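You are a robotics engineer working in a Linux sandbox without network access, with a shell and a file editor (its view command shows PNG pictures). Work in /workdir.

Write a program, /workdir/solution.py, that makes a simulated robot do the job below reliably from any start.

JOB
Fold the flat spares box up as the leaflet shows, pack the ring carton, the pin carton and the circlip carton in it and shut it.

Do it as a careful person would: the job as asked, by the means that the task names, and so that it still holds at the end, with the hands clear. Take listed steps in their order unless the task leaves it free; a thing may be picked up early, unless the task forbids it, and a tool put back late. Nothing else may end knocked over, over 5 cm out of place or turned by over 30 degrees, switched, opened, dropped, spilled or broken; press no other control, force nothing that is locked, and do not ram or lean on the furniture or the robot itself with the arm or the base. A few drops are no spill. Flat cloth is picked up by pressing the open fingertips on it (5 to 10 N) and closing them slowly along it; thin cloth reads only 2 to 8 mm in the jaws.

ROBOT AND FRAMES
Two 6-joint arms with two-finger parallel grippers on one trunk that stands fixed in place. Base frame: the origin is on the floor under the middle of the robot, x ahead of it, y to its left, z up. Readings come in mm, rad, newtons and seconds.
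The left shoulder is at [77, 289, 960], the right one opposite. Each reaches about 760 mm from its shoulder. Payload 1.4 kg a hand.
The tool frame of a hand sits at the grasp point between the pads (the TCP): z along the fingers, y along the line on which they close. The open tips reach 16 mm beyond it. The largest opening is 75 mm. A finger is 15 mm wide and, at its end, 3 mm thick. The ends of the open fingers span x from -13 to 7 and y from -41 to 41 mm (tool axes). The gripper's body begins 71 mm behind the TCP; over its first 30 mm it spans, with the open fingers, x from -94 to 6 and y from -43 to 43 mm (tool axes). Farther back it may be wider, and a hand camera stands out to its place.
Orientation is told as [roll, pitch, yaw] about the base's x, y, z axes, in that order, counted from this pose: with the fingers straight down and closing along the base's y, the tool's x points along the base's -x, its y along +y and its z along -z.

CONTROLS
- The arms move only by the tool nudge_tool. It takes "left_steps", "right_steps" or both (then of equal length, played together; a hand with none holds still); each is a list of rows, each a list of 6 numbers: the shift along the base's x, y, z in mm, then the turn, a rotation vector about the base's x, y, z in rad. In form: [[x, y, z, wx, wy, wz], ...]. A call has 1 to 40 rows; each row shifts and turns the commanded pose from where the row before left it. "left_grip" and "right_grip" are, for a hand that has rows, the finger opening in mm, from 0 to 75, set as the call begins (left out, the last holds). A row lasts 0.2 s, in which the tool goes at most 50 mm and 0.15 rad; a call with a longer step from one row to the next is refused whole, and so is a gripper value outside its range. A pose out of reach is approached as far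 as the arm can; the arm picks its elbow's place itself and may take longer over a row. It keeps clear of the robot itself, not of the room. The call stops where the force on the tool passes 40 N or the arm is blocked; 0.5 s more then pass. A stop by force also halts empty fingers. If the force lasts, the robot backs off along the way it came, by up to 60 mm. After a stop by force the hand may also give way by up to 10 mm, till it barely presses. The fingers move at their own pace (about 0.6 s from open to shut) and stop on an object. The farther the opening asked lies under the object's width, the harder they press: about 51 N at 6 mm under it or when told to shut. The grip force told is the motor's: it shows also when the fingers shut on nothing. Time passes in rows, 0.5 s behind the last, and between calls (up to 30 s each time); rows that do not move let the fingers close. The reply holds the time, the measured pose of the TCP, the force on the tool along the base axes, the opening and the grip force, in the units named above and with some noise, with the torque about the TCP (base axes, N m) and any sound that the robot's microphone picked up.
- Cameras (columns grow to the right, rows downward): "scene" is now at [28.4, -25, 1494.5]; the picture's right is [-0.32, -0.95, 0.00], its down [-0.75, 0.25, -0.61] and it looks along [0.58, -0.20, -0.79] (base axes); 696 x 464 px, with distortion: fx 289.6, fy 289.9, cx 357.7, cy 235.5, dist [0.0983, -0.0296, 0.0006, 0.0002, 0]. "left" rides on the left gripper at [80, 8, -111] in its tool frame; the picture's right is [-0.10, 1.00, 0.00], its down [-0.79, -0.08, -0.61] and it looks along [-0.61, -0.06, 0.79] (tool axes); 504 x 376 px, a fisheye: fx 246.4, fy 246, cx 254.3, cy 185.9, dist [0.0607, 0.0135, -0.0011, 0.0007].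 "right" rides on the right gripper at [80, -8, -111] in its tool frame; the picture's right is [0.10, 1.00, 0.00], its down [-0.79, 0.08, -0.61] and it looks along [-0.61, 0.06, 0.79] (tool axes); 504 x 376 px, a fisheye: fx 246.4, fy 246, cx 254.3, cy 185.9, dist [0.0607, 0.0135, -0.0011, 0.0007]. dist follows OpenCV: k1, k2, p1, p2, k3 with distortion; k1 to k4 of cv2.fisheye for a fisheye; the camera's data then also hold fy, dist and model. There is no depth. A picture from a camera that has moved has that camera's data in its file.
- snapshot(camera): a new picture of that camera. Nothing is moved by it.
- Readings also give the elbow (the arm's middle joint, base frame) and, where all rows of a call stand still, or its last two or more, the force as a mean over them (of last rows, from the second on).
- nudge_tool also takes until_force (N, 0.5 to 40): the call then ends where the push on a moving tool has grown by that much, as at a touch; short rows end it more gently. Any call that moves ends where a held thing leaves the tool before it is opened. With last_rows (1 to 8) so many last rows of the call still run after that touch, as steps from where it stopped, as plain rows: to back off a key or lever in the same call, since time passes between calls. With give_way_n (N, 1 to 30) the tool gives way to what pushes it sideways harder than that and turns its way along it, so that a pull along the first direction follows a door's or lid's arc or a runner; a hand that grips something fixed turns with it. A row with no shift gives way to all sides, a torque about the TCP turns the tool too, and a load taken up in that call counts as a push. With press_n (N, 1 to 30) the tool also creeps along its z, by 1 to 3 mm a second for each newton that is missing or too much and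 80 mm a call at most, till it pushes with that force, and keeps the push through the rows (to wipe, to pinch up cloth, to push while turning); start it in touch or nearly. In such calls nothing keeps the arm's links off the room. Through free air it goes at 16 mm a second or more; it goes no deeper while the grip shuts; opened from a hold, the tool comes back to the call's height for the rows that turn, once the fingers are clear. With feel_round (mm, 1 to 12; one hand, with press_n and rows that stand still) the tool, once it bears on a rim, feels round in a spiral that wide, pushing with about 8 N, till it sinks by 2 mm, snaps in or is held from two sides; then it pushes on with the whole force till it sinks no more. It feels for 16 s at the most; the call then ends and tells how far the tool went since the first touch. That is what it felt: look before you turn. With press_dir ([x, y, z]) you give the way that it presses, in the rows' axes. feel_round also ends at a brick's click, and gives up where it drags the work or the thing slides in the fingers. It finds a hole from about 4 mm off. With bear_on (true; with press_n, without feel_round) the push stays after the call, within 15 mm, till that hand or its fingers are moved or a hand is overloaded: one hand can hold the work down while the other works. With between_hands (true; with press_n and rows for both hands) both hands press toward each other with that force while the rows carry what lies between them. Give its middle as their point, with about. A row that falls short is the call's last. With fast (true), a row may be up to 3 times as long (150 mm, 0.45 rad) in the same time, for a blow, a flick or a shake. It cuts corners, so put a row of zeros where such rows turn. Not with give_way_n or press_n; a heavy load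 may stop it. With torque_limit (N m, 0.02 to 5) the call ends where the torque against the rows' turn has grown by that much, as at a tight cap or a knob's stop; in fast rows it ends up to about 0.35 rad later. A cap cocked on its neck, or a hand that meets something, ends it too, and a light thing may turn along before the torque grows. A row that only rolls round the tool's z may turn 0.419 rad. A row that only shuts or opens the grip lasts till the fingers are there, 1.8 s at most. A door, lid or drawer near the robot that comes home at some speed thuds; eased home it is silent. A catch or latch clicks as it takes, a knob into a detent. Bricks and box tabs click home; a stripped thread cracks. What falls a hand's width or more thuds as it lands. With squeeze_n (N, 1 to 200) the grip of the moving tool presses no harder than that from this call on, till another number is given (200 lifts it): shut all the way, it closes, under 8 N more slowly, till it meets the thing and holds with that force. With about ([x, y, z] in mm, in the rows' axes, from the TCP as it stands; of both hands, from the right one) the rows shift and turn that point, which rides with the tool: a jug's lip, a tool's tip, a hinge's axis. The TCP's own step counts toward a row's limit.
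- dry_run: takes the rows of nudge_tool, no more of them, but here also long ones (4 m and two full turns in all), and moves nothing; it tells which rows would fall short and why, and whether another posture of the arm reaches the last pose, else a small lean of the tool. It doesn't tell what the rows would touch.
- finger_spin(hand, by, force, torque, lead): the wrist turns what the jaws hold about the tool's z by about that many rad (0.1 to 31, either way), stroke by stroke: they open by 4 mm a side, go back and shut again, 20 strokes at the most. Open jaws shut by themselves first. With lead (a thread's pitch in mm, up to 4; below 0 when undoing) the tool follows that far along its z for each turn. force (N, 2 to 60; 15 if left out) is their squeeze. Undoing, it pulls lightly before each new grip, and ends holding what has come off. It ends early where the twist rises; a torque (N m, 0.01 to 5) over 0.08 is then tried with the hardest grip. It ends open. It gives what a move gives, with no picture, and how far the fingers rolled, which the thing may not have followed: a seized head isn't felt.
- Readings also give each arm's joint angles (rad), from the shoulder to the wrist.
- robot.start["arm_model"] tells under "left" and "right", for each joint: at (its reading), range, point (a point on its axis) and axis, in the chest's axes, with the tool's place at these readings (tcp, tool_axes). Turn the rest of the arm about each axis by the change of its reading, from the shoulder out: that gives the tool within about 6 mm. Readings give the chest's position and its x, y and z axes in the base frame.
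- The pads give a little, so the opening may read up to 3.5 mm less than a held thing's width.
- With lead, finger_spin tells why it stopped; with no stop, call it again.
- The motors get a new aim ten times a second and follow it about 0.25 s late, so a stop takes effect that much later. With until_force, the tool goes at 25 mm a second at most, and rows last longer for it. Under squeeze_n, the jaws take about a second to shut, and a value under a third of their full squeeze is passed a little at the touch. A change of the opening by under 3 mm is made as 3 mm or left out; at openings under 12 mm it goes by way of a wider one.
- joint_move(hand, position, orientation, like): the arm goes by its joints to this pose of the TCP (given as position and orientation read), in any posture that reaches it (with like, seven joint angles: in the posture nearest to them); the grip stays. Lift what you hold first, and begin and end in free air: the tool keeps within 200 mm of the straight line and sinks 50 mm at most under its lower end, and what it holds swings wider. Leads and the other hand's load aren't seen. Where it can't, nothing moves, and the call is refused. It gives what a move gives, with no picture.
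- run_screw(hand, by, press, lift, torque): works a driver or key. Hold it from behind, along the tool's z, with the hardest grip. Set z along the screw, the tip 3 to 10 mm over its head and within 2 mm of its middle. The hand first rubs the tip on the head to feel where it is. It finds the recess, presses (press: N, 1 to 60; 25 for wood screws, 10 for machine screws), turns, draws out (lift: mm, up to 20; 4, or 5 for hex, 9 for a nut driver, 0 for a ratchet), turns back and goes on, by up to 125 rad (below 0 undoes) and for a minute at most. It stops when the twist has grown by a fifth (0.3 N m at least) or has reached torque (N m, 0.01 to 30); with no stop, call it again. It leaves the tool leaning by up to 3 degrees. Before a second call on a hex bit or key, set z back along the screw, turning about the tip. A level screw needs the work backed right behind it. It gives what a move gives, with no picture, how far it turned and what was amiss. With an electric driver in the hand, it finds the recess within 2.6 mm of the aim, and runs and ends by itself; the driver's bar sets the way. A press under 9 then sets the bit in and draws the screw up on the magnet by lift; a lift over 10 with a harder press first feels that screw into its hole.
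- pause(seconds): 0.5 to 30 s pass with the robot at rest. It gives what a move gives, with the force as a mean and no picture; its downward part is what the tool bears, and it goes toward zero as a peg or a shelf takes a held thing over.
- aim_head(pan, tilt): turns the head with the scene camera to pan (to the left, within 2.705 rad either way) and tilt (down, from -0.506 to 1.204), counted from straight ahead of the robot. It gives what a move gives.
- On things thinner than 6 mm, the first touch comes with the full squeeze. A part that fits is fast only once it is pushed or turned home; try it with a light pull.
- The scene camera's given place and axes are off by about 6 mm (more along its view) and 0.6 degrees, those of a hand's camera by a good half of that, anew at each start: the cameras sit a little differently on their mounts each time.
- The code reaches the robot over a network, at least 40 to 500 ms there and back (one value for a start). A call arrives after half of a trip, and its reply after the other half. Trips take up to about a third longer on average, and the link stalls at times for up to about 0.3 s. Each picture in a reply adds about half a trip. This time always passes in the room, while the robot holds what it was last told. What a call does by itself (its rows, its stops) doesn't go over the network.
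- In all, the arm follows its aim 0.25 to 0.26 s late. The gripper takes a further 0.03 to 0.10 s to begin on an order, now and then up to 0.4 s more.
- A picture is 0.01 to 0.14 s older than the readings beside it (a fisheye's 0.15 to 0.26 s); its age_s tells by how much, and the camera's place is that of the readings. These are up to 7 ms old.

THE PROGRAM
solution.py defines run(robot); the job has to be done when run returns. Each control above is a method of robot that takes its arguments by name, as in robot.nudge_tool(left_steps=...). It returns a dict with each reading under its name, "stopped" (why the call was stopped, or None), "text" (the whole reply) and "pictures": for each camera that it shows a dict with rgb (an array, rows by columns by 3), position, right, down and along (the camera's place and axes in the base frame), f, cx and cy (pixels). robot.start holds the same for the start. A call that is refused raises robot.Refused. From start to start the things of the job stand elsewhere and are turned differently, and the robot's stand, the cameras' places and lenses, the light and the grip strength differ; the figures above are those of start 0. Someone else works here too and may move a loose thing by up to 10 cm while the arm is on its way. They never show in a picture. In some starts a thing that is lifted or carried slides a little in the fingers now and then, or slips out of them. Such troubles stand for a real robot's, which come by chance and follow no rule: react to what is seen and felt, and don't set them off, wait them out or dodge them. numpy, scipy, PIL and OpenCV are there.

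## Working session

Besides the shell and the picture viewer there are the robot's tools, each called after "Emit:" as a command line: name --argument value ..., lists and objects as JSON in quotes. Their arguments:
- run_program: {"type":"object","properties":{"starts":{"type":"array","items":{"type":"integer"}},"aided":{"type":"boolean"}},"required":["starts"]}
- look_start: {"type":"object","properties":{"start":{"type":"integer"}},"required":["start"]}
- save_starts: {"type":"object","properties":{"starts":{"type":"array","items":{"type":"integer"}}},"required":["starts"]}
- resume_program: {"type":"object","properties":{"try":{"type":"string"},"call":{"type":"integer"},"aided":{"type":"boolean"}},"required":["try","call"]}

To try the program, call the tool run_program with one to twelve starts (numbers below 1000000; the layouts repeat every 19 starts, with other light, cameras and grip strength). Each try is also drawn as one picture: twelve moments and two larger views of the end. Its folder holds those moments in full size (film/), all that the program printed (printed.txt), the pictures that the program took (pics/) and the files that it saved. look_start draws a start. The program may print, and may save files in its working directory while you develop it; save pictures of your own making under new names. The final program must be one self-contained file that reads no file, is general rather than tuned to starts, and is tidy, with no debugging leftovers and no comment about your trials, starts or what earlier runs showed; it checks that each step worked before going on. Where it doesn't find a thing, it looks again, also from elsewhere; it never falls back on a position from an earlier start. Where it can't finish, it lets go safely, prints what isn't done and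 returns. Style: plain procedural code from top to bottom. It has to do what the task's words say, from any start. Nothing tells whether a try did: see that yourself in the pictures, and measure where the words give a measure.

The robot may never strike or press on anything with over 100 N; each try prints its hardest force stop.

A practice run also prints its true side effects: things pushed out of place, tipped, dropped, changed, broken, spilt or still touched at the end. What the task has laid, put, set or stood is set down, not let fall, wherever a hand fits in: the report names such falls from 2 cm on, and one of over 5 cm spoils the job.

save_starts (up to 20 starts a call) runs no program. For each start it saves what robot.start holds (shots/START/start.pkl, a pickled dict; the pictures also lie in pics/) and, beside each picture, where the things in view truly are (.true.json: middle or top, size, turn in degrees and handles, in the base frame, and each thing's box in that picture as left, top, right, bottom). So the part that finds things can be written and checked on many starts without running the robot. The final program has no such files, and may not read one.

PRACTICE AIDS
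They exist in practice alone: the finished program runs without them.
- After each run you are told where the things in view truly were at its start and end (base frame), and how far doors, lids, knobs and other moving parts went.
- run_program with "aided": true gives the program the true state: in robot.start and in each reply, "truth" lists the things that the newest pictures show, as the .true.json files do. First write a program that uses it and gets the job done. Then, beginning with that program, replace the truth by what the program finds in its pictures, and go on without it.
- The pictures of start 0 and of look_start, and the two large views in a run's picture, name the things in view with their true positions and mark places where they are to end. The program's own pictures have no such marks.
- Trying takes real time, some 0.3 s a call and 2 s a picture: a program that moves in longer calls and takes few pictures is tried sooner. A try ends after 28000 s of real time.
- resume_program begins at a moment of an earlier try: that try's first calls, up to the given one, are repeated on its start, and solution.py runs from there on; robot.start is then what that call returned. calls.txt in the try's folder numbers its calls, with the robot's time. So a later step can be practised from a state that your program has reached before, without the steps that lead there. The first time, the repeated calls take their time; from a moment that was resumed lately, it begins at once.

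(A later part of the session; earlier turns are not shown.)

```bash
cd /workdir && cat src/i_fold.py src/j_slide.py
```

```text
# ---------------------------------------------------------------- bending creases

CREASE_MOMENT = 0.92  # N mm for each mm of crease, while it yields
KEPT_SHARE = 0.58     # of the angle at which a crease is held for some seconds


def crease_moment(name):
    panel = PANELS[INDEX[name]]
    on_crease = panel.corners[np.abs((panel.corners - panel.point[:2]) @ panel.way[:2]) < 0.1]
    return CREASE_MOMENT * np.linalg.norm(on_crease[0] - on_crease[-1])


def lever(name, spot):
    """Distance on the flat blank from a crease to a spot."""
    panel = PANELS[INDEX[name]]
    return (spot - panel.point[:2]) @ panel.way[:2]


def crease_angle(poses, k):
    panel = PANELS[k]
    way = poses[panel.parent][1].T @ poses[k][1] @ panel.way
    return np.arctan2(way[2], way @ panel.way)


def push_along(job, plan, track, stride, most, stray):
    """Pushes a panel along a track, a stride (mm) at a time, and harder (by most N at most) while the finger trails.

    The track has points of the plan's tip, the forces there and the panel's normals. It ends where the finger
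    is more than stray off the track. Returns the index reached and the last force.
    """
    fine = np.linspace(0, len(track.points) - 1, 400)
    points = between(track.points, fine)
    length = np.r_[0, np.cumsum(np.linalg.norm(np.diff(points, axis=0), axis=1))]
    at, extra, steer, stalls = 0, 0.0, np.zeros(3), 0
    for _ in range(int(length[-1] / stride) + 8):
        goal = min(np.searchsorted(length, length[at] + stride), len(fine) - 1)
        rows = np.linspace(fine[at], fine[goal], 5)[1:]
        forces = between(track.forces, rows) + extra * between(track.normals, rows) + steer
        rots = turn(between(getattr(track, "turns", 0 * track.points), rows)) @ plan.rot
        through(job, plan.hand, between(track.points, rows), rots, plan.tip, forces, forces)
        here = tip_place(job, plan.hand, plan.tip)
        before, at = at, np.linalg.norm(points - here, axis=1).argmin()
        stalled = length[at] < length[before] + 1
        stalls = stalls + (stalled and (extra >= most or length[at] > length[-1] - 5))
        if np.linalg.norm(here - points[at]) > stray or length[at] > length[-1] - 1.5 or stalls > 1:
            break
        extra = np.clip(extra + 0.13 * (length[goal] - length[at] - 1) + 0.6 * stalled, -1, most)
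        steer = np.clip(steer + track.steering * (points[at] - here), -2, 2)
    return fine[at], forces[-1]


def pad_foot(rots, inward):
    """For open fingers, the outer of which stands on the table: the tool's point at the foot of its pad."""
    sides = -np.sign(rots[:, :, 1] @ inward)
    points = np.einsum("nij,nkj->nki", rots, claw_points(WIDE, [1]) * np.stack([1 + 0 * sides, sides, 1 + 0 * sides], 1)[:, None])
    heights = points[..., 2] - points[..., 2].min(1, keepdims=True)
    rows = np.arange(len(rots))
    pick = np.where(heights <= 2.5, points @ inward, -np.inf).argmax(1)
    return np.einsum("nji,nj->ni", rots, points[rows, pick] - heights[rows, pick, None] * EZ)


def lift_arc(job, lift, spot, shares):
    """The track of an edge's lower corner at shares of a lift, with the stages and the ways out."""
    rises = lift.rise * np.asarray(shares, float)
    angles = fold(job, lift.crease) + rises
    giving = np.minimum(rises / (12 * DEG), 1) + 0.25 * np.maximum(rises / (12 * DEG) - 1, 0) ** 0.7
    stages = [folded(job, {lift.crease: angle, **{name: fold(job, name) + most * give for name, most in lift.giving.items()}})
              for angle, give in zip(angles, giving)]
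    points = np.array([place(poses[INDEX[lift.panel]], [*spot, -HALF_CARD]) for poses in stages])
    crease, pose = PANELS[INDEX[lift.crease]], stages[0][INDEX[lift.crease]]
    axis = pose[1] @ crease.axis
    normals = unit(np.cross(axis, points - place(pose, crease.point)))
    ways = np.cross(normals, axis)
    need = crease_moment(lift.crease) / lever(lift.crease, spot)
    bending = need * np.interp(rises, [0, 0.2, 0.6], [0, 1, 1.15])
    thrust = max(2.5 + 1.9 * need, 6.5) + 0.8 * min(job.variety, 2) + 0 * angles
    if points[0, 2] > table_height(job) + 3.5:
        thrust = np.interp(angles, [0.4, 1.0], [1.5 + 0.9 * need, 1.0 + 0.2 * need])
    return SimpleNamespace(stages=stages, points=points, ways=ways, normals=normals, steering=0.0, angles=angles,
                           depth=np.clip(points[0, 2] - table_height(job), 0, 11),
                           forces=bending[:, None] * normals - thrust[:, None] * ways)


def plan_lift(job, lift):
    options = []
    for spot in lift.spots:
        arc = lift_arc(job, lift, spot, [0, 0, 0.35, 0.7, 1])
        stages, points, ways, forces = arc.stages, arc.points - arc.depth * EZ, arc.ways, arc.forces
        points[0], forces[0] = points[0] + 10 * ways[0] + 20 * EZ, 0
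        askew = np.repeat([0, -10, 10], 88) * DEG
        choices = np.concatenate([tool_choices(heading_of(-ways[0]) + a, [6, 9, 14, 20], np.arange(-45, 46, 9), [90, 270], False)
                                  for a in askew[::88]])
        tips = pad_foot(choices, -ways[0])
        rots = np.repeat(choices[:, None], len(points), 1)
        positions = points - np.einsum("nkij,nj->nki", rots, tips)
        for hand in HANDS:
            rated = path_costs(job, hand, positions, rots, WIDE, stages, forces, [lift.panel])
            rated.costs += (0.3 * (askew[rated.keep] != 0) + 2 * (1 + choices[rated.keep, 2, 2])
                            + 5 * np.abs(choices[rated.keep, 2, 1]))
            options += [SimpleNamespace(hand=hand, cost=rated.costs[i], balls=rated.balls[i], aimed=rated.aimed[i],
                                        rot=choices[rated.keep[i]], tip=tips[rated.keep[i]], at=spot,
                                        points=points[1:], forces=forces[1:]) for i in best_few(rated, 5)]
    return pair_up(job, options, lift.support, stages[1:])


def touch_down(job, hand, point, rot, tip):
    """Lowers a fingertip at a point of the table till it sinks no more. Returns whether it met anything."""
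    through(job, hand, [point + up * EZ for up in (13, 8, 4, 1, -2)], rot, tip, rest=1)
    for depth in (6, 10, 14):
        before = tip_place(job, hand, tip)[2]
        through(job, hand, [point - (depth - 2) * EZ, point - depth * EZ], rot, tip)
        if before - tip_place(job, hand, tip)[2] < 1.0 and tip_place(job, hand, tip)[2] > point[2] - depth + 4:
            return True
    return False


def meet_edge(job, plan, arc):
    """Sets the outer fingertip down beside an edge and slides it home. Returns where it is, from the edge."""
    hand, rot, tip = plan.hand, plan.rot, plan.tip
    foot, out = arc.points[0] - arc.depth * EZ, unit(arc.ways[0] * [1, 1, 0])
    if arc.depth > 10:
        through(job, hand, [foot + 8 * out + up * EZ for up in (14, 6, 2, 0)], rot, tip)
        on_table = False
    else:
        on_table = touch_down(job, hand, foot + 6 * out, rot, tip)
    here = tip_place(job, hand, tip)
    share = np.linspace(0, 1, 11)[1:, None]
    goal = np.r_[foot[:2], here[2] if on_table else max(here[2], foot[2] - 9)]
    forces = np.minimum(1.6 * share, 1) * (arc.forces[0] if on_table else -2.5 * out)
    down = np.interp(share, [0, 0.5, 1], [2.5, 2.5, 0.5] if arc.depth < 3.5 else [1.5, 0.5, -0.5]) * EZ * on_table
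    through(job, hand, here + np.minimum(1.6 * share, 1) * (goal - here), rot, tip, forces - down, forces)
    miss = tip_place(job, hand, tip) - arc.points[0]
    return miss - max(miss @ out - 2, 0) * out


def lift_edge(job, lift, plan):
    """Pushes the pad of an open finger against a low edge and carries it up by friction."""
    hand, rot, tip = plan.hand, plan.rot, plan.tip
    take_hold(job, plan)
    arc = lift_arc(job, lift, plan.at, [0])
    travel(job, hand, at_tip(arc.points[0] + 8 * unit(arc.ways[0] * [1, 1, 0]) + 20 * EZ, rot, tip), WIDE)
    glance(job, hand)
    arc = lift_arc(job, lift, plan.at, np.linspace(0, 1, 13))
    angles = arc.angles
    arc.points = arc.points + meet_edge(job, plan, arc)
    reached, force = push_along(job, plan, arc, lift.stride * (1 if arc.depth < 3.5 else 1.5), 2.5, 6)
    wait(job, 2)
    back = between(arc.points, reached * np.array([1, 0.9, 0.75, 0.6]))
    out = unit(arc.ways[0] * [1, 1, 0])
    leaving = [*back[:2], back[2] + 2 * out, back[3] + 9 * out, back[3] + 12 * out + 12 * EZ, back[3] + 12 * out + 28 * EZ]
    fading = np.outer([0.55, 0.25, 0, 0, 0, 0], force)
    through(job, hand, leaving, rot, tip, fading, fading, free=True)
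    expect(job, lift.crease, max(angles[0], 0.6 * np.interp(reached, np.arange(13), angles) - 0.06), 14 * DEG)
    doubt(job, set(PANELS[INDEX[lift.panel]].line) - {INDEX[lift.crease]}, 2 * DEG)
    glance(job, hand)


def touch_positions(rots, points, edge_point, outward, push, depth):
    """Tool positions at which the finger (its points) reaches depth past a panel's edge and just touches it,
    and how far from its end it touches."""
    along = np.cross(outward, push)
    axis = rots[..., 2] - (rots[..., 2] @ along)[:, None] * along
    inward = np.where((axis @ push < 0)[:, None], unit(axis), -outward)
    sideways = np.cross(along, -inward)
    cloud = turned(rots, points)
    deep, lead = np.einsum("cnj,cj->cn", cloud, inward), np.einsum("cnj,cj->cn", cloud, sideways)
    deepest = deep.max(1)
    counted = deep > deepest[:, None] - depth
    lead = np.where(counted, lead, -np.inf)
    near = np.exp((lead - lead.max(1, keepdims=True)) / 0.7)
    middle = (near * (cloud @ along)).sum(1) / near.sum(1)
    short = deepest - (near * deep).sum(1) / near.sum(1)
    return (edge_point + inward * (depth - deepest)[:, None] - sideways * (lead.max(1) + HALF_CARD)[:, None]
            - along * middle[:, None]), short


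def stroke_stages(job, stroke, count):
    """The panels' poses at even steps of a stroke, and the size of its push at each."""
    angles = np.array([list(key.values()) for key in stroke.keys])
    length = np.r_[0, np.cumsum(np.abs(np.diff(angles, axis=0)).max(1) + 1e-6)]
    steps = np.linspace(0, length[-1], count)
    stages = [folded(job, {name: np.interp(s, length, angles[:, k]) for k, name in enumerate(stroke.keys[0])})
              for s in steps]
    return stages, np.interp(steps, length, stroke.pushes)


def stroke_path(job, stroke, spot, rots, points, stages, sizes):
    """Tool positions and forces (candidate, stage) of a push on a panel."""
    positions, forces, shorts = [], [], []
    for poses, size in zip(stages, sizes):
        origin, axes = poses[INDEX[stroke.panel]]
        outward, push = axes @ stroke.outward, axes[:, 2]
        position, short = touch_positions(rots, points, place((origin, axes), [*spot, 0]), outward, push, stroke.depth)
        low = position[:, 2] + turned(rots, points[points[:, 2] == 16])[..., 2].min(1) - table_height(job)
        positions.append(position + np.maximum(4 - low, 0)[:, None] * EZ)
        slant = -(rots[..., 2] @ push) / np.maximum(-(rots[..., 2] @ outward) - 0.15, 0.01)
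        forces.append(size * (push - np.clip(slant + 0.3, 0, stroke.thrust)[:, None] * outward))
        shorts.append(short)
    return np.stack(positions, 1), np.stack(forces, 1), np.stack(shorts, 1)


def entry_shift(stroke, stages, rots):
    """From where the finger first touches to where it waits, clear of the panel."""
    push = stages[0][INDEX[stroke.panel]][1][:, 2]
    across = push - (rots[..., 2] @ push)[..., None] * rots[..., 2]
    return -9 * unit(across * [1, 1, 0])


def plan_stroke(job, stroke):
    stages, sizes = stroke_stages(job, stroke, 5)
    normals = np.array([poses[INDEX[stroke.panel]][1][:, 2] for poses in stages])
    choices = tool_choices(heading_of(normals.sum(0)), np.arange(-42, 43, 14), np.arange(-42, 43, 14), np.arange(0, 360, 30))
    points = claw_points(0)[::3]
    options = []
    for spot in stroke.spots:
        contacts = np.array([place(poses[INDEX[stroke.panel]], [*spot, 0]) for poses in stages])
        for hand in HANDS:
            near = choices[motor_joints(job, hand, contacts[2] - choices @ TIP, choices)[1] > -0.15]
            if len(near) == 0:
                continue
            positions, forces, shorts = stroke_path(job, stroke, spot, near, points, stages, sizes)
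            waiting = positions[:, :1] + entry_shift(stroke, stages, near)[:, None] + 25 * EZ
            rated = path_costs(job, hand, np.concatenate([waiting, positions], 1),
                               np.repeat(near[:, None], len(stages) + 1, 1), 0, stages[:1] + stages,
                               np.concatenate([0 * waiting, forces], 1), [stroke.panel], FINGER_SIDE != 0)
            near, positions, forces = near[rated.keep], positions[rated.keep], forces[rated.keep]
            reach = np.linalg.norm(positions + (near @ TIP)[:, None] - contacts, axis=-1)
            rated.costs += (1.5 * (1 + near[:, 2, 2]) + 0.12 * ((reach / stroke.depth - 1) ** 2).sum(1)
                            + 2 * np.maximum(-(near[:, :, 2] @ normals[:2].T) - 0.85, 0).sum(1)
                            + stroke.by_tip * (shorts[rated.keep, :2].mean(1) / stroke.depth
                                               + 3.3 * np.maximum(-(near[:, :, 2] @ normals[0]) - 0.25, 0)))
            options += [SimpleNamespace(hand=hand, cost=rated.costs[i], balls=rated.balls[i], aimed=rated.aimed[i],
                                        rot=near[i], tip=np.zeros(3), at=spot, points=contacts, forces=forces[i])
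                        for i in best_few(rated, 6)]
    return pair_up(job, options, stroke.support, stages)


def play_stroke(job, stroke, plan):
    """Pushes a panel round with the shut fingers, holds it till the crease has set, and lets it come back."""
    hand, rot = plan.hand, plan.rot
    take_hold(job, plan)
    for last in (False, True):
        stages, sizes = stroke_stages(job, stroke, 20)
        positions, forces, _ = (a[0] for a in stroke_path(job, stroke, plan.at, rot[None], claw_points(0), stages, sizes))
        waiting = positions[0] + entry_shift(stroke, stages, rot)
        if not last:
            travel(job, hand, (waiting + 25 * EZ, rot), 0)
            glance(job, hand)
    normals = np.array([poses[INDEX[stroke.panel]][1][:, 2] for poses in stages])
    forces *= np.minimum(np.arange(1, len(stages) + 1) / 3, 1)[:, None]
    through(job, hand, [waiting + 22 * EZ, waiting + 12 * EZ, waiting + 4 * EZ, waiting, positions[0]], rot, plan.tip)
    track = SimpleNamespace(points=positions, forces=forces, normals=normals, steering=0.08)
    reached, force = push_along(job, plan, track, stroke.stride, stroke.extra, 14)
    wait(job, 4)
    back = np.linspace(reached, stroke.back * reached, 10)[1:]
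    fading = (force @ between(normals, reached)) * np.linspace(0.7, -0.3, len(back)).clip(0)
    leaving = between(positions, back[-1]) - 5 * between(normals, back[-1]) * [1, 1, 0]
    fading = np.vstack([fading[:, None] * between(normals, back), np.zeros((3, 3))])
    through(job, hand, [*between(positions, back), leaving, leaving + 12 * EZ, leaving + 26 * EZ], rot, plan.tip,
            fading, fading, free=True)
    held = np.interp(reached, np.arange(len(stages)), [crease_angle(poses, INDEX[stroke.panel]) for poses in stages])
    expect(job, stroke.panel, max(fold(job, stroke.panel), KEPT_SHARE * held), 18 * DEG)
    doubt(job, PANELS[INDEX[stroke.panel]].line[:-1], 7 * DEG)
    glance(job, hand)


# ---------------------------------------------------------------- sliding the box to where the hands can work

def stand_poses(job, stands):
    """Poses of the box for rows of x, y and yaw."""
    return np.concatenate([stands[..., :2], np.full_like(stands[..., :1], job.x[2])], -1), spin(2, stands[..., 2])


def stand_costs(job, stands):
    """Rates places for the box by its room from other things and by how well the table bears its floor."""
    poses = panel_poses((np.zeros(3), np.eye(3)), job.x[FOLDS])
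    outline = np.vstack([place(pose, EDGES.at[EDGES.panel == k][::4]) for k, pose in enumerate(poses)])
    origins, rots = stand_poses(job, stands)
    points = origins[..., None, :] + turned(rots, outline)
    gaps = np.minimum(thing_gaps(job, points), block_gaps(SHELF_POSE, SHELF_HALF, points) - 10).min(-1)
    floor = origins[..., None, :] + turned(rots, grid_points([-WALL_U, WALL_U], [-WALL_V, WALL_V], [0]))
    return crowding(gaps, 8, 28) + 3 * (~on_table(job, floor)).sum(-1)


def wall_pinches(job):
    """Spots and tool rotations, in the box frame, at which a standing wall can be pinched, and what they cost."""
    leans = np.arange(-40, 41, 10)
    if job.locked:
        walls = [(HOLD_SPOTS["front"][::2], tool_choices(np.pi / 2, [0], leans, [90, 270]))]
    else:
        walls = [(grid_points([s * (WALL_U + 24 / np.tan(fold(job, "side" + TAG[s])))], [-30, 0, 30], [24]),
                  tool_choices(heading_of(-s * EX), [12, 0, -10], leans, [90, 270]))
                 for s in (-1, 1) if fold(job, "side" + TAG[s]) > 62 * DEG]
    pairs = [(spot, rot) for spots, rots in walls for spot in spots for rot in rots]
    return np.reshape([p[0] for p in pairs], (-1, 3)), np.reshape([p[1] for p in pairs], (-1, 3, 3))


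def slide_pieces(job, route):
    """Splits a route of the box into pieces that one pinch each can do. Returns None if it cannot be done."""
    spots, rots = wall_pinches(job)
    held = spots - np.einsum("nij,nj->ni", rots, lowest_point(rots) * [1, 0, 1])
    origins, axes = stand_poses(job, route)
    positions, turns = origins + np.einsum("kij,nj->nki", axes, held), axes @ rots[:, None]
    touched = FRONT_PANELS if job.locked else ("side-", "side+")
    balls = arm_balls("left", np.zeros((len(rots), 6)), positions[:, 0], turns[:, 0], PINCH_OPENING)
    gaps = card_gaps(present_panels(job), balls, touched, FINGER_SIDE != 0)[:, :-len(LINK_BALLS)].min(1)
    costs = np.full((2,) + positions.shape[:2], np.inf)
    for i, hand in enumerate(HANDS):
        for k in range(len(route)):
            rated = path_costs(job, hand, positions[:, k, None], turns[:, k, None], PINCH_OPENING, [], np.zeros(3))
            costs[i, rated.keep, k] = rated.costs + (crowding(gaps, 3, 10) + 2 * (1 + rots[:, 2, 2]))[rated.keep]
    pieces, first = [], 0
    while first < len(route) - 1:
        worst = np.maximum.accumulate(costs[..., first:], -1)
        steps = (worst < 3).sum(-1) - 1
        if steps.max() < 1 or len(pieces) > 3:
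            return None
        i, n = np.unravel_index(worst[..., steps.max()].argmin(), steps.shape)
        pieces.append(SimpleNamespace(hand=HANDS[i], spot=spots[n], rot=rots[n],
                                      route=route[first:first + steps.max() + 1]))
        first += steps.max()
    return pieces


def plan_slide(job, goal):
    """A clear way for the box to the place goal, as pieces, or None."""
    start, count = job.x[STAND], 120
    moves = np.tile([*(goal - start)[:2], wrap(goal[2] - start[2])], (count, 1))
    if abs(moves[0, 2]) > 2:
        moves[::2, 2] -= np.sign(moves[0, 2]) * 2 * np.pi
    share = np.linspace(0, 1, int(np.linalg.norm(moves[0] * [1, 1, 300]) / 22) + 6)[:, None]
    bows = job.random.normal(0, 1, (2, count, 1, 3)) * np.linspace(0, 1, count)[:, None, None] * [80, 80, 0.3]
    routes = start + share * moves[:, None] + bows[0] * np.sin(np.pi * share) + bows[1] * np.sin(2 * np.pi * share) / 2
    crowded = stand_costs(job, routes)
    crowded = (crowded - crowded[0, 0] * (1 - share[:, 0]) ** 2).max(1)
    lengths = np.linalg.norm(np.diff(routes, axis=1) * [1, 1, 200], axis=-1).sum(1)
    for k in np.argsort(crowded + lengths / 200)[:3]:
        pieces = slide_pieces(job, routes[k]) if crowded[k] < 2.5 else None
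        if pieces:
            return pieces
    return None


def slide_box(job, piece):
    """Pinches a wall and slides the box along a route."""
    hand = piece.hand
    park(job, OTHER[hand])
    pinch_wall(job, hand, piece.spot, box_pose(job.x)[1] @ piece.rot)
    tool, box, thickness = tool_pose(job, hand), box_pose(job.x), job.arms[hand].opening
    held = local(box, tool[0]), box[1].T @ tool[1]
    share = np.linspace(0, 1, 2 * len(piece.route))
    route = between(piece.route, share * (len(piece.route) - 1))
    off = job.x[STAND] - route[0]
    origins, axes = stand_poses(job, route + np.outer(1 - share, [*off[:2], wrap(off[2])]))
    origins[:-1, 2] += 3
    stopped = follow(job, {hand: (origins + axes @ held[0], axes @ held[1])})
    tool = tool_pose(job, hand)
    rot = tool[1] @ held[1].T
    job.x[STAND] = *(tool[0] - rot @ held[0])[:2], heading_of(rot[:, 0])
    loosen(job, 6, 3 * DEG)
    if stopped or job.arms[hand].opening < thickness - 1.2:
        raise Failed("the box did not follow the hand")
    stand_off(job, hand)
    aim_head(job, heading_of(job.x))
    glance(job, hand)


def imagined(job, stand):
    """A copy of the job with the box at another place and both hands free."""
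    trial = twin(job)
    trial.x[STAND] = stand
    trial.arms = {hand: SimpleNamespace(**{**vars(arm), "holds": None}) for hand, arm in job.arms.items()}
    return trial


def stands_to_try(job, liked):
    """Free places for the box, well apart, from those nearest to a liked one or to its mirror image on."""
    stands = grid_points(np.arange(260, 541, 15), np.arange(-300, 301, 15), np.arange(-180, 180, 7.5) * DEG)

    def apart(other):
        offsets = stands - other
        return np.hypot(np.hypot(offsets[:, 0], 0.6 * offsets[:, 1]), 130 * wrap(offsets[:, 2]))

    ranks = np.min([np.minimum(apart([x, y, yaw * DEG]), apart([x, -y, np.pi - yaw * DEG])) for x, y, yaw in liked], 0)
    ranks += 0.12 * apart(job.x[STAND])
    nearest = np.argsort(ranks)[:4000]
    stands, ranks = stands[nearest], ranks[nearest]
    costs = stand_costs(job, stands)
    ranks = np.where(costs < 1.5, ranks + 25 * costs, np.inf)
    picks = []
    while len(picks) < 24 and np.isfinite(ranks.min()):
        picks.append(stands[ranks.argmin()])
        ranks[apart(picks[-1]) < 32] = np.inf
    return picks


def find_plan(job, move):
    """Plans a move. Where the hands cannot do it well, the box is first slid to a better place."""
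    plan = move.planner(job, move)
    if plan.total > move.fair and len(wall_pinches(job)[0]):
        best, pieces = plan.total - 1, []
        for tried, stand in enumerate(stands_to_try(job, move.liked)):
            if best < move.fair - 1 + 0.15 * tried and pieces:
                break
            total = move.planner(imagined(job, stand), move).total
            way = plan_slide(job, stand) if total < best else None
            if way:
                best, pieces = total, way
        for piece in pieces:
            slide_box(job, piece)
        if pieces:
            plan = move.planner(job, move)
    if plan is NO_PLAN:
        raise Failed("the hands cannot get at the box")
    return plan


def let_go(job):
    """Frees both hands and parks them."""
    for hand in sorted(HANDS, key=lambda h: job.arms[h].holds is not None):
        if np.linalg.norm(tool_pose(job, hand)[0] - park_pose(hand)[0]) > 40:
            stand_off(job, hand, 45)
    for hand in sorted(HANDS, key=lambda h: -tool_pose(job, h)[0][2]):
        park(job, hand)


def try_move(job, move, attempt):
    """Plans and plays a move; later attempts go about it differently. After trouble it lets go and looks again."""
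    job.variety = 0.7 * attempt
    try:
        move.player(job, move, find_plan(job, move))
    except (Failed, job.robot.Refused):
        let_go(job)
        doubt(job, PANELS[INDEX[move.panel]].line, 20 * DEG)
        look_again(job)
    job.variety = 0.0
```

```bash
cd /workdir && cat src/k_walls.py src/l_lid.py
```

```text
# ---------------------------------------------------------------- walls and ears

FLAT_STANDS = [(420, 50, 0)]  # x, y and yaw (degrees) at which the hands get at the flat box well


def lift_move(crease, panel, spots, rise, giving=None, stride=10):
    return SimpleNamespace(planner=plan_lift, player=lift_edge, liked=FLAT_STANDS, fair=3.5, support="floor",
                           crease=crease, panel=panel, spots=np.array(spots, float), rise=rise * DEG,
                           giving=giving or {}, stride=stride)


def stroke_move(panel, keys, pushes, spots, depth, by_tip=0, stride=24, thrust=0, extra=1.2, back=0.25):
    """keys are the crease angles that the stroke passes, pushes the forces there."""
    return SimpleNamespace(planner=plan_stroke, player=play_stroke, liked=FLAT_STANDS, fair=3.5, support="floor",
                           panel=panel, keys=keys, pushes=pushes, spots=np.array(spots, float),
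                           outward=np.sign(spots[0][0]) * EX, depth=depth, by_tip=by_tip, stride=stride,
                           thrust=thrust, extra=extra, back=back)


def side_move(job, s):
    name = "side" + TAG[s]
    now, spots = fold(job, name), [(s * 144.6, v) for v in (0, -45, 45)]
    if now < 28 * DEG:
        return lift_move(name, name, spots, 36 if now < 6 * DEG else 68)
    return stroke_move(name, [{name: now}, {name: 140 * DEG}], [3, 3.4], spots, 11, stride=18, thrust=1, extra=3)


def raise_sides(job):
    for s in sorted(TAG, key=lambda s: plan_lift(job, lift_move("side" + TAG[s], "side" + TAG[s], [(s * 144.6, 0)], 36)).total):
        name, misses = "side" + TAG[s], 0
        while fold(job, name) < 70 * DEG:
            if misses > 4:
                raise Failed("a side wall does not stand up")
            before = fold(job, name)
            try_move(job, side_move(job, s), misses)
            misses += fold(job, name) < before + 5 * DEG


def ear_move(job, end, s, attempt):
    name, wall = end + " ear" + TAG[s], "side" + TAG[s]
    now, upright = fold(job, name), fold(job, wall)
    keys = [{name: now, wall: upright},
            {name: now + 20 * DEG, wall: max(upright, 88 * DEG) if now < 40 * DEG else upright},
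            {name: max(90 * DEG, now + 25 * DEG), wall: upright},
            {name: min(132 + 10 * attempt, 150) * DEG, wall: upright - 5 * DEG}]
    return stroke_move(name, keys, [0.9] * 4, [(s * 141, 114.3 * (1 if end == "back" else -1))], 27, by_tip=3, back=0.3)


def fold_ears(job):
    for end in ("front", "back"):
        for s in TAG:
            for attempt in range(6):
                if fold(job, end + " ear" + TAG[s]) > 65 * DEG:
                    break
                try_move(job, ear_move(job, end, s, attempt), attempt)
            else:
                raise Failed("an ear does not stay folded in")
    for s in TAG:
        name = "side" + TAG[s]
        if fold(job, name) < 72 * DEG:
            spots = [(s * 144.6, v) for v in (0, -30, 30)]
            try_move(job, stroke_move(name, [{name: fold(job, name)}, {name: 92 * DEG}], [1, 1.5], spots, 11, extra=1), 0)


def front_move(job):
    spots = [(u, -170.6) for u in (0, -15, 15)]
    return lift_move("front", "inner", spots, 36 if fold(job, "front") < 6 * DEG else 55)


def raise_front(job):
    for attempt in range(7):
        if fold(job, "front") > 24 * DEG:
            return
        try_move(job, front_move(job), max(attempt - 1, 0))
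    raise Failed("the front wall does not come up")


# ---------------------------------------------------------------- rolling the inner wall over

ROLL_OPENING = 66.0


def roll_track(job, stages, sizes, u):
    """The track on which a fingertip curls the inner front wall over."""
    poses = [stage[INDEX["inner"]] for stage in stages]
    normals = np.array([pose[1][:, 2] for pose in poses])
    points = np.array([place(pose, [u, -158, -HALF_CARD]) for pose in poses])
    back = np.clip(normals @ box_pose(job.x)[1][:, 1], 0, 1)[:, None]
    return SimpleNamespace(points=points - normals * back * (2.5 + 3 * back ** 4), normals=normals,
                           forces=sizes[:, None] * normals, steering=0.1)


def plan_roll(job, move):
    inward = box_pose(job.x)[1][:, 1]
    stages, sizes = stroke_stages(job, move, 6)
    choices = tool_choices(heading_of(inward), [0], np.arange(-45, 46, 7.5), [90, 270], False)
    tips = lowest_point(choices) * [1, 0, 1] + np.sign(choices[:, :, 1] @ inward)[:, None] * EY * ROLL_OPENING / 2
    tips[np.abs(choices[:, 2, 0]) < 0.01, 0] = TIP[0]
    options = []
    for u in (0, -12, 12):
        track = roll_track(job, stages, sizes, u)
        points = np.vstack([track.points, in_box(job, [[u, -32, 52], [u, -46, 6]])])
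        forces = np.vstack([track.forces, -14 * EZ, -4 * EZ])
        rots = np.repeat(choices[:, None], len(points), 1)
        positions = points - np.einsum("nkij,nj->nki", rots, tips)
        for hand in HANDS:
            rated = path_costs(job, hand, positions, rots, ROLL_OPENING, stages, forces, ["inner", "rim"], FINGER_SIDE != 0)
            rated.costs += 3 * (1 + choices[rated.keep, 2, 2]) + 0.01 * abs(u)
            options += [SimpleNamespace(hand=hand, cost=rated.costs[i], balls=rated.balls[i], aimed=rated.aimed[i],
                                        rot=choices[rated.keep[i]], tip=tips[rated.keep[i]], at=u,
                                        points=track.points, forces=track.forces) for i in best_few(rated, 5)]
    return pair_up(job, options, "floor", stages)


def box_tip(job, plan):
    return local(box_pose(job.x), tip_place(job, plan.hand, plan.tip))


def lean_on(job, plan, point, force, rows=5):
    """Takes the plan's tip to a point, while its push changes to force (both in the box frame)."""
    forces = np.linspace(plan.force, box_pose(job.x)[1] @ force, rows + 1)[1:]
    points = np.linspace(tip_place(job, plan.hand, plan.tip), in_box(job, point), rows + 1)[1:]
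    plan.force = forces[-1]
    through(job, plan.hand, points, plan.rot, plan.tip, forces, forces)


def capture_ears(job, plan):
    """Presses and eases the inner wall by turns till it has drawn the side walls in and slips past the ears."""
    for _ in range(8):
        lean_on(job, plan, [plan.at, -32, min(box_tip(job, plan)[2], 56) - 3], [0, -3, -14])
        for _ in range(3):
            if box_tip(job, plan)[2] < 42:
                return
            wait(job, 4)
        lean_on(job, plan, [plan.at, -35, box_tip(job, plan)[2] + 4], [0, 0, 0])
        wait(job, 1)
    raise Failed("the inner wall does not go down")


def roll_over(job, move, plan):
    """Curls the inner wall over with one finger of the open hand, and pinches it against the front wall."""
    hand, rot, tip = plan.hand, plan.rot, plan.tip
    take_hold(job, plan)
    behind = plan.points[0] - 12 * unit(plan.forces[0] * [1, 1, 0])
    travel(job, hand, at_tip(behind + 20 * EZ, rot, tip), ROLL_OPENING)
    glance(job, hand)
    move.keys[0] = {name: fold(job, name) for name in move.keys[0]}
    track = roll_track(job, *stroke_stages(job, move, 30), plan.at)
    inward = box_pose(job.x)[1][:, 1]
    through(job, hand, [track.points[0] - a * inward + b * EZ for a, b in ((14, 10), (12, 0), (5, 0), (0, 0))], rot, tip)
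    for name, angle in (("front", 55), ("rim", 45), ("inner", 25)):
        expect(job, name, angle * DEG, 25 * DEG)
    plan.force = push_along(job, plan, track, 14, 1, 16)[1]
    capture_ears(job, plan)
    lean_on(job, plan, [plan.at, -46, 4], [0, -4, -5])
    lean_on(job, plan, [plan.at, -46, 3], [0, -4, -4])
    middle = tip * [1, 0, 1]
    job.arms[hand].gripping = True
    for opening, squeeze in ((30, 20), (0, 20), (0, 35)):
        path = line(tool_pose(job, hand), at_tip(in_box(job, [plan.at, -68, 3]), rot, middle), tip=middle, rows=5)
        follow(job, {hand: path}, {hand: opening}, rest=3, pushes={hand: -3 * EZ}, squeeze_n=squeeze)
    if not 5 < job.arms[hand].opening < 13:
        raise Failed("the inner wall was not caught")
    for name, angle in (("front", 90), ("rim", 78), ("inner", 101), ("side-", 88.5), ("side+", 88.5),
                        ("front ear-", 90), ("front ear+", 90)):
        expect(job, name, angle * DEG, 2 * DEG)
    stand_off(job, hand, 68)
    press_tabs(job, hand, rot)


def press_tabs(job, hand, rot):
    """Presses on the rim till both tabs have clicked home."""
    plan = SimpleNamespace(hand=hand, rot=rot, tip=lowest_point(rot), force=np.zeros(3))
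    slide(job, hand, at_tip(in_box(job, [0, -67, 72]), rot, plan.tip), 12, grip=0, tip=plan.tip, rest=2)
    glance(job, hand)
    for u in (0, -25, 25):
        lean_on(job, plan, [u, -67.5, 62], [0, 0, 0])
        lean_on(job, plan, [u, -67.5, 56], [0, 0, 0], 2)
        for force in (3, 8, 14, 20):
            lean_on(job, plan, [u, -67.5, 50], [0, 0, -force])
            if job.clicks >= 2 and force > 3:
                break
        lean_on(job, plan, [u, -67.5, 52], [0, 0, 0])
        lean_on(job, plan, [u, -67.5, 72], [0, 0, 0])
        if job.clicks >= 2:
            break
    glance(job, hand)
    job.locked = job.clicks >= 2 and fold(job, "front") > 84 * DEG


def roll_move(job):
    names = ("front", "rim", "inner")
    keys = [{name: fold(job, name) for name in names}]
    keys += [{name: max(angle * DEG, fold(job, name)) for name, angle in zip(names, angles)}
             for angles in ((90, 6, 5), (94, 30, 14), (94, 58, 20))]
    return SimpleNamespace(planner=plan_roll, player=roll_over, liked=FLAT_STANDS, fair=3.5, panel="inner", keys=keys,
                           pushes=[0.5, 2.3, 4.5, 6])


def lock_front(job):
    job.clicks = 0
    for attempt in range(5):
        try_move(job, roll_move(job), attempt)
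        if job.locked:
            return
    raise Failed("the inner wall's tabs have not clicked home")


def back_ear_move(job, s):
    name = "back ear" + TAG[s]
    keys = [{name: fold(job, name)}, {name: 110 * DEG}, {name: 155 * DEG}]
    return stroke_move(name, keys, [0.4, 0.9, 1], [(s * 141, 110.3)], 20, back=0.2)


def square_back_ears(job):
    for s in TAG:
        for attempt in range(2):
            if fold(job, "back ear" + TAG[s]) < 84 * DEG:
                try_move(job, back_ear_move(job, s), attempt)


# ---------------------------------------------------------------- back wall, wings and flap

WING_STANDS = [(435, 45, 32), (440, 110, 45)]
ANY_GRIP = [(slant, up) for slant in (-30, -15, 0, 15, 30) for up in (1, -1)]


def grip_frames(spot, grips):
    """Tool poses in a panel's frame whose fingertips reach over its far edge to spot.

    Each grip is a slant (degrees) and the sign of the tool's y along the panel's normal.
    """
    ways = [(-spin(2, slant * DEG) @ EY, up * EZ) for slant, up in grips]
    rots = np.array([np.column_stack([np.cross(up, way), up, way]) for way, up in ways])
    return np.array([*spot, 0]) - rots @ TIP, rots


def grip_path(stages, name, frames):
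    """Tool poses (candidate, stage) that ride with a panel."""
    poses = [stage[INDEX[name]] for stage in stages]
    return np.stack([place(pose, frames[0]) for pose in poses], 1), np.stack([pose[1] @ frames[1] for pose in poses], 1)


def bending_wrench(job, poses, name, spot):
    """Force and moment at a spot of a panel that hold the creases between it and the floor at their angles."""
    point = place(poses[INDEX[name]], [*spot, 0])
    rows, moments = [], []
    for k in PANELS[INDEX[name]].line:
        panel, rest = PANELS[k], job.x[FOLDS][k - 1]
        axis = poses[k][1] @ panel.axis
        rows.append(np.r_[np.cross(axis, point - place(poses[k], panel.point)), 150 * axis])
        strain = (crease_angle(poses, k) - rest) / max(13 * DEG, 0.9 * rest)
        moments.append(crease_moment(panel.name) * np.clip(strain, -1, 1))
    return np.linalg.lstsq(np.array(rows), moments, rcond=0.02)[0] * [1, 1, 1, 150, 150, 150]


def key_stages(job, keys, count):
    return stroke_stages(job, SimpleNamespace(keys=keys, pushes=np.zeros(len(keys))), count)[0]


def plan_grip(job, move):
    """Each of the move's ways lists crease angles: it is held at the last but one and let go at the last."""
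    options = []
    for keys in move.ways:
        stages = key_stages(job, keys[:-1], 7) + [folded(job, keys[-1])]
        stages = stages[:1] + stages + stages[-1:]
        for spot in move.spots:
            frames = grip_frames(spot, move.grips)
            positions, rots = grip_path(stages, move.panel, frames)
            positions[:, [0, -1]] -= move.approach * rots[..., 2][:, [0, -1]]
            wrenches = np.array([bending_wrench(job, poses, move.panel, spot) for poses in stages])
            wrenches[-2:] = 0
            for hand in HANDS:
                rated = path_costs(job, hand, positions, rots, 3, stages, wrenches, move.touched, FINGER_SIDE != 0)
                options += [SimpleNamespace(hand=hand, cost=rated.costs[i] + 1 + rots[k, :, 2, 2].max(),
                                            balls=rated.balls[i], aimed=rated.aimed[i], rot=rots[k, 0], at=spot,
                                            frame=(frames[0][k:k + 1], frames[1][k:k + 1]), keys=list(keys),
                                            points=positions[k] + rots[k] @ TIP, forces=wrenches[:, :3])
                            for i, k in enumerate(rated.keep)]
    return pair_up(job, options, move.support, stages)


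def riding_path(move, plan, stages):
    positions, rots = grip_path(stages, move.panel, plan.frame)
    return positions[0], rots[0]


def turn_gripped(job, move, plan):
    """Shuts the jaws on a panel, turns it, holds it till its creases have set, turns it back and lets go."""
    hand = plan.hand
    stages = key_stages(job, plan.keys[:-1], 30)
    path = riding_path(move, plan, stages)
    wrenches = np.array([bending_wrench(job, poses, move.panel, plan.at) for poses in stages])
    job.arms[hand].gripping = True
    follow(job, {hand: (path[0][:1], path[1][:1])}, {hand: 0}, rest=8, squeeze_n=45)
    if not 0.7 < job.arms[hand].opening < 7:
        raise Failed(f"the {hand} hand missed the card")
    if follow(job, {hand: path}, pushes={hand: wrenches}) or job.arms[hand].opening < 0.7:
        raise Failed(f"the {hand} hand lost the card")
    for name, (angle, spread) in move.resting.items():
        expect(job, name, angle * DEG, spread * DEG)
    wait(job, 3)
    path = riding_path(move, plan, key_stages(job, plan.keys[-2:], 12))
    follow(job, {hand: path}, pushes={hand: np.linspace(0.8, 0, 12)[:, None] * wrenches[-1]})
    open_jaws(job, hand, 26)
    position, rot = tool_pose(job, hand)
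    slide(job, hand, (position - (move.approach + 5) * rot[:, 2], rot), 12)
    glance(job, hand)


def grip_and_turn(job, move, plan):
    hand = plan.hand
    take_hold(job, plan)
    position, rot = (a[0] for a in riding_path(move, plan, [present_panels(job)]))
    travel(job, hand, (position - move.approach * rot[:, 2], rot), 45)
    glance(job, hand)
    plan.keys[0] = {name: fold(job, name) for name in plan.keys[0]}
    pose = tuple(a[0] for a in riding_path(move, plan, [present_panels(job)]))
    slide(job, hand, pose, 10)
    settle(job, hand, pose)
    turn_gripped(job, move, plan)


def scoop_path(job, move, plan):
    """Tool positions by which the lower finger gets under the raised lid and lifts it into the jaws."""
    stages = key_stages(job, [{name: fold(job, name) for name in plan.keys[0]}, plan.keys[0]], 12)
    edge = np.array([place(poses[INDEX["flap"]], [plan.at[0], 292, 0]) for poses in stages])
    end, rot = (a[0] for a in riding_path(move, plan, stages[-1:]))
    normal, steps = stages[-1][INDEX["lid"]][1][:, 2], np.arange(12)
    return (end + edge - edge[-1] + np.outer(np.interp(steps, [0, 2, 8, 11], [8, 22, 22, 0]), normal)
            - np.outer(np.interp(steps, [0, 3, 9], [34, 34, 0]), rot[:, 2])), rot, normal


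def scoop_and_turn(job, move, plan):
    hand = plan.hand
    take_hold(job, plan)
    path, rot, normal = scoop_path(job, move, plan)
    travel(job, hand, (path[0] - 40 * rot[:, 2], rot), 48)
    glance(job, hand)
    path, rot, normal = scoop_path(job, move, plan)
    slide(job, hand, (path[0], rot), 12)
    through(job, hand, path[1:10], rot, np.zeros(3), np.outer(np.minimum(np.arange(9) / 3, 1), 0.9 * normal))
    turn_gripped(job, move, plan)


def angles_of(names, *rows):
    return [{name: angle * DEG for name, angle in zip(names, row)} for row in rows]


def lid_edge_move(job):
    return lift_move("lid", "flap", [(u, 292) for u in (0, -40, 40)], 40, {"back": 7 * DEG, "flap": 4 * DEG}, 45)


def back_move(job):
    ways = [angles_of(("back", "lid"), (max(10, fold(job, "back") / DEG), 42), (50, 32), (88, lid), (51, lid))
            for lid in (12, 4)]
    return SimpleNamespace(planner=plan_grip, player=scoop_and_turn, liked=FLAT_STANDS, fair=4.0, support="floor",
                           panel="lid", ways=ways, spots=[(u, 234) for u in (-40, 0, 40)], grips=ANY_GRIP,
                           touched=["lid", "flap"], approach=20, resting={"back": (44, 12), "lid": (17, 12)})


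def raise_back(job):
    for attempt in range(8):
        if fold(job, "back") > 33 * DEG:
            return
        low = place(present_panels(job)[INDEX["flap"]], [0, 292, 0])[2] < job.x[2] + 32
        try_move(job, lid_edge_move(job) if low else back_move(job), max(attempt - 1, 0))
    raise Failed("the back wall does not come up")


def wing_move(job, s):
    name = "wing" + TAG[s]
    back, now = fold(job, "back") / DEG, fold(job, name) / DEG
    ways = [angles_of(("back", name), (back, now), (back + more, now + 40), (back + more, 157), (back + more, 91))
            for more in (0, -15, 15)]
    resting = {name: (89, 3), "back": (back, 12), "lid": (fold(job, "lid") / DEG, 6), "flap": (-8, 7)}
    return SimpleNamespace(planner=plan_grip, player=grip_and_turn, liked=WING_STANDS, fair=3.5, support="front",
                           panel=name, ways=ways, spots=[(s * 122, 220)], grips=[(-s * a, -s) for a in (0, 10, 20, 30)],
                           touched=[name, "lid", "~flap"], approach=45, resting=resting)


def flap_move(job):
    names = ("back", "lid", "flap")
    ways = [angles_of(names, [fold(job, name) / DEG for name in names], (back, 14, 102), (back, 14, 60))
            for back in (25, 15)]
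    return SimpleNamespace(planner=plan_grip, player=grip_and_turn, liked=WING_STANDS + FLAT_STANDS, fair=4.0,
                           support="front", panel="flap", ways=ways, spots=[(u, 272) for u in (-20, 0, 20)],
                           grips=ANY_GRIP, touched=["flap"], approach=45,
                           resting={"flap": (57, 4), "back": (20, 14), "lid": (13, 7)})


def fold_wings(job):
    for s in TAG:
        for attempt in range(5):
            if fold(job, "wing" + TAG[s]) > (81 if attempt < 3 else 76) * DEG:
                break
            try_move(job, wing_move(job, s), attempt)
        else:
            raise Failed("a wing of the lid does not stay folded in")
    for attempt in range(5):
        if fold(job, "flap") > 43 * DEG:
            return
        try_move(job, flap_move(job), attempt)
    raise Failed("the lid's flap does not stay folded in")
```

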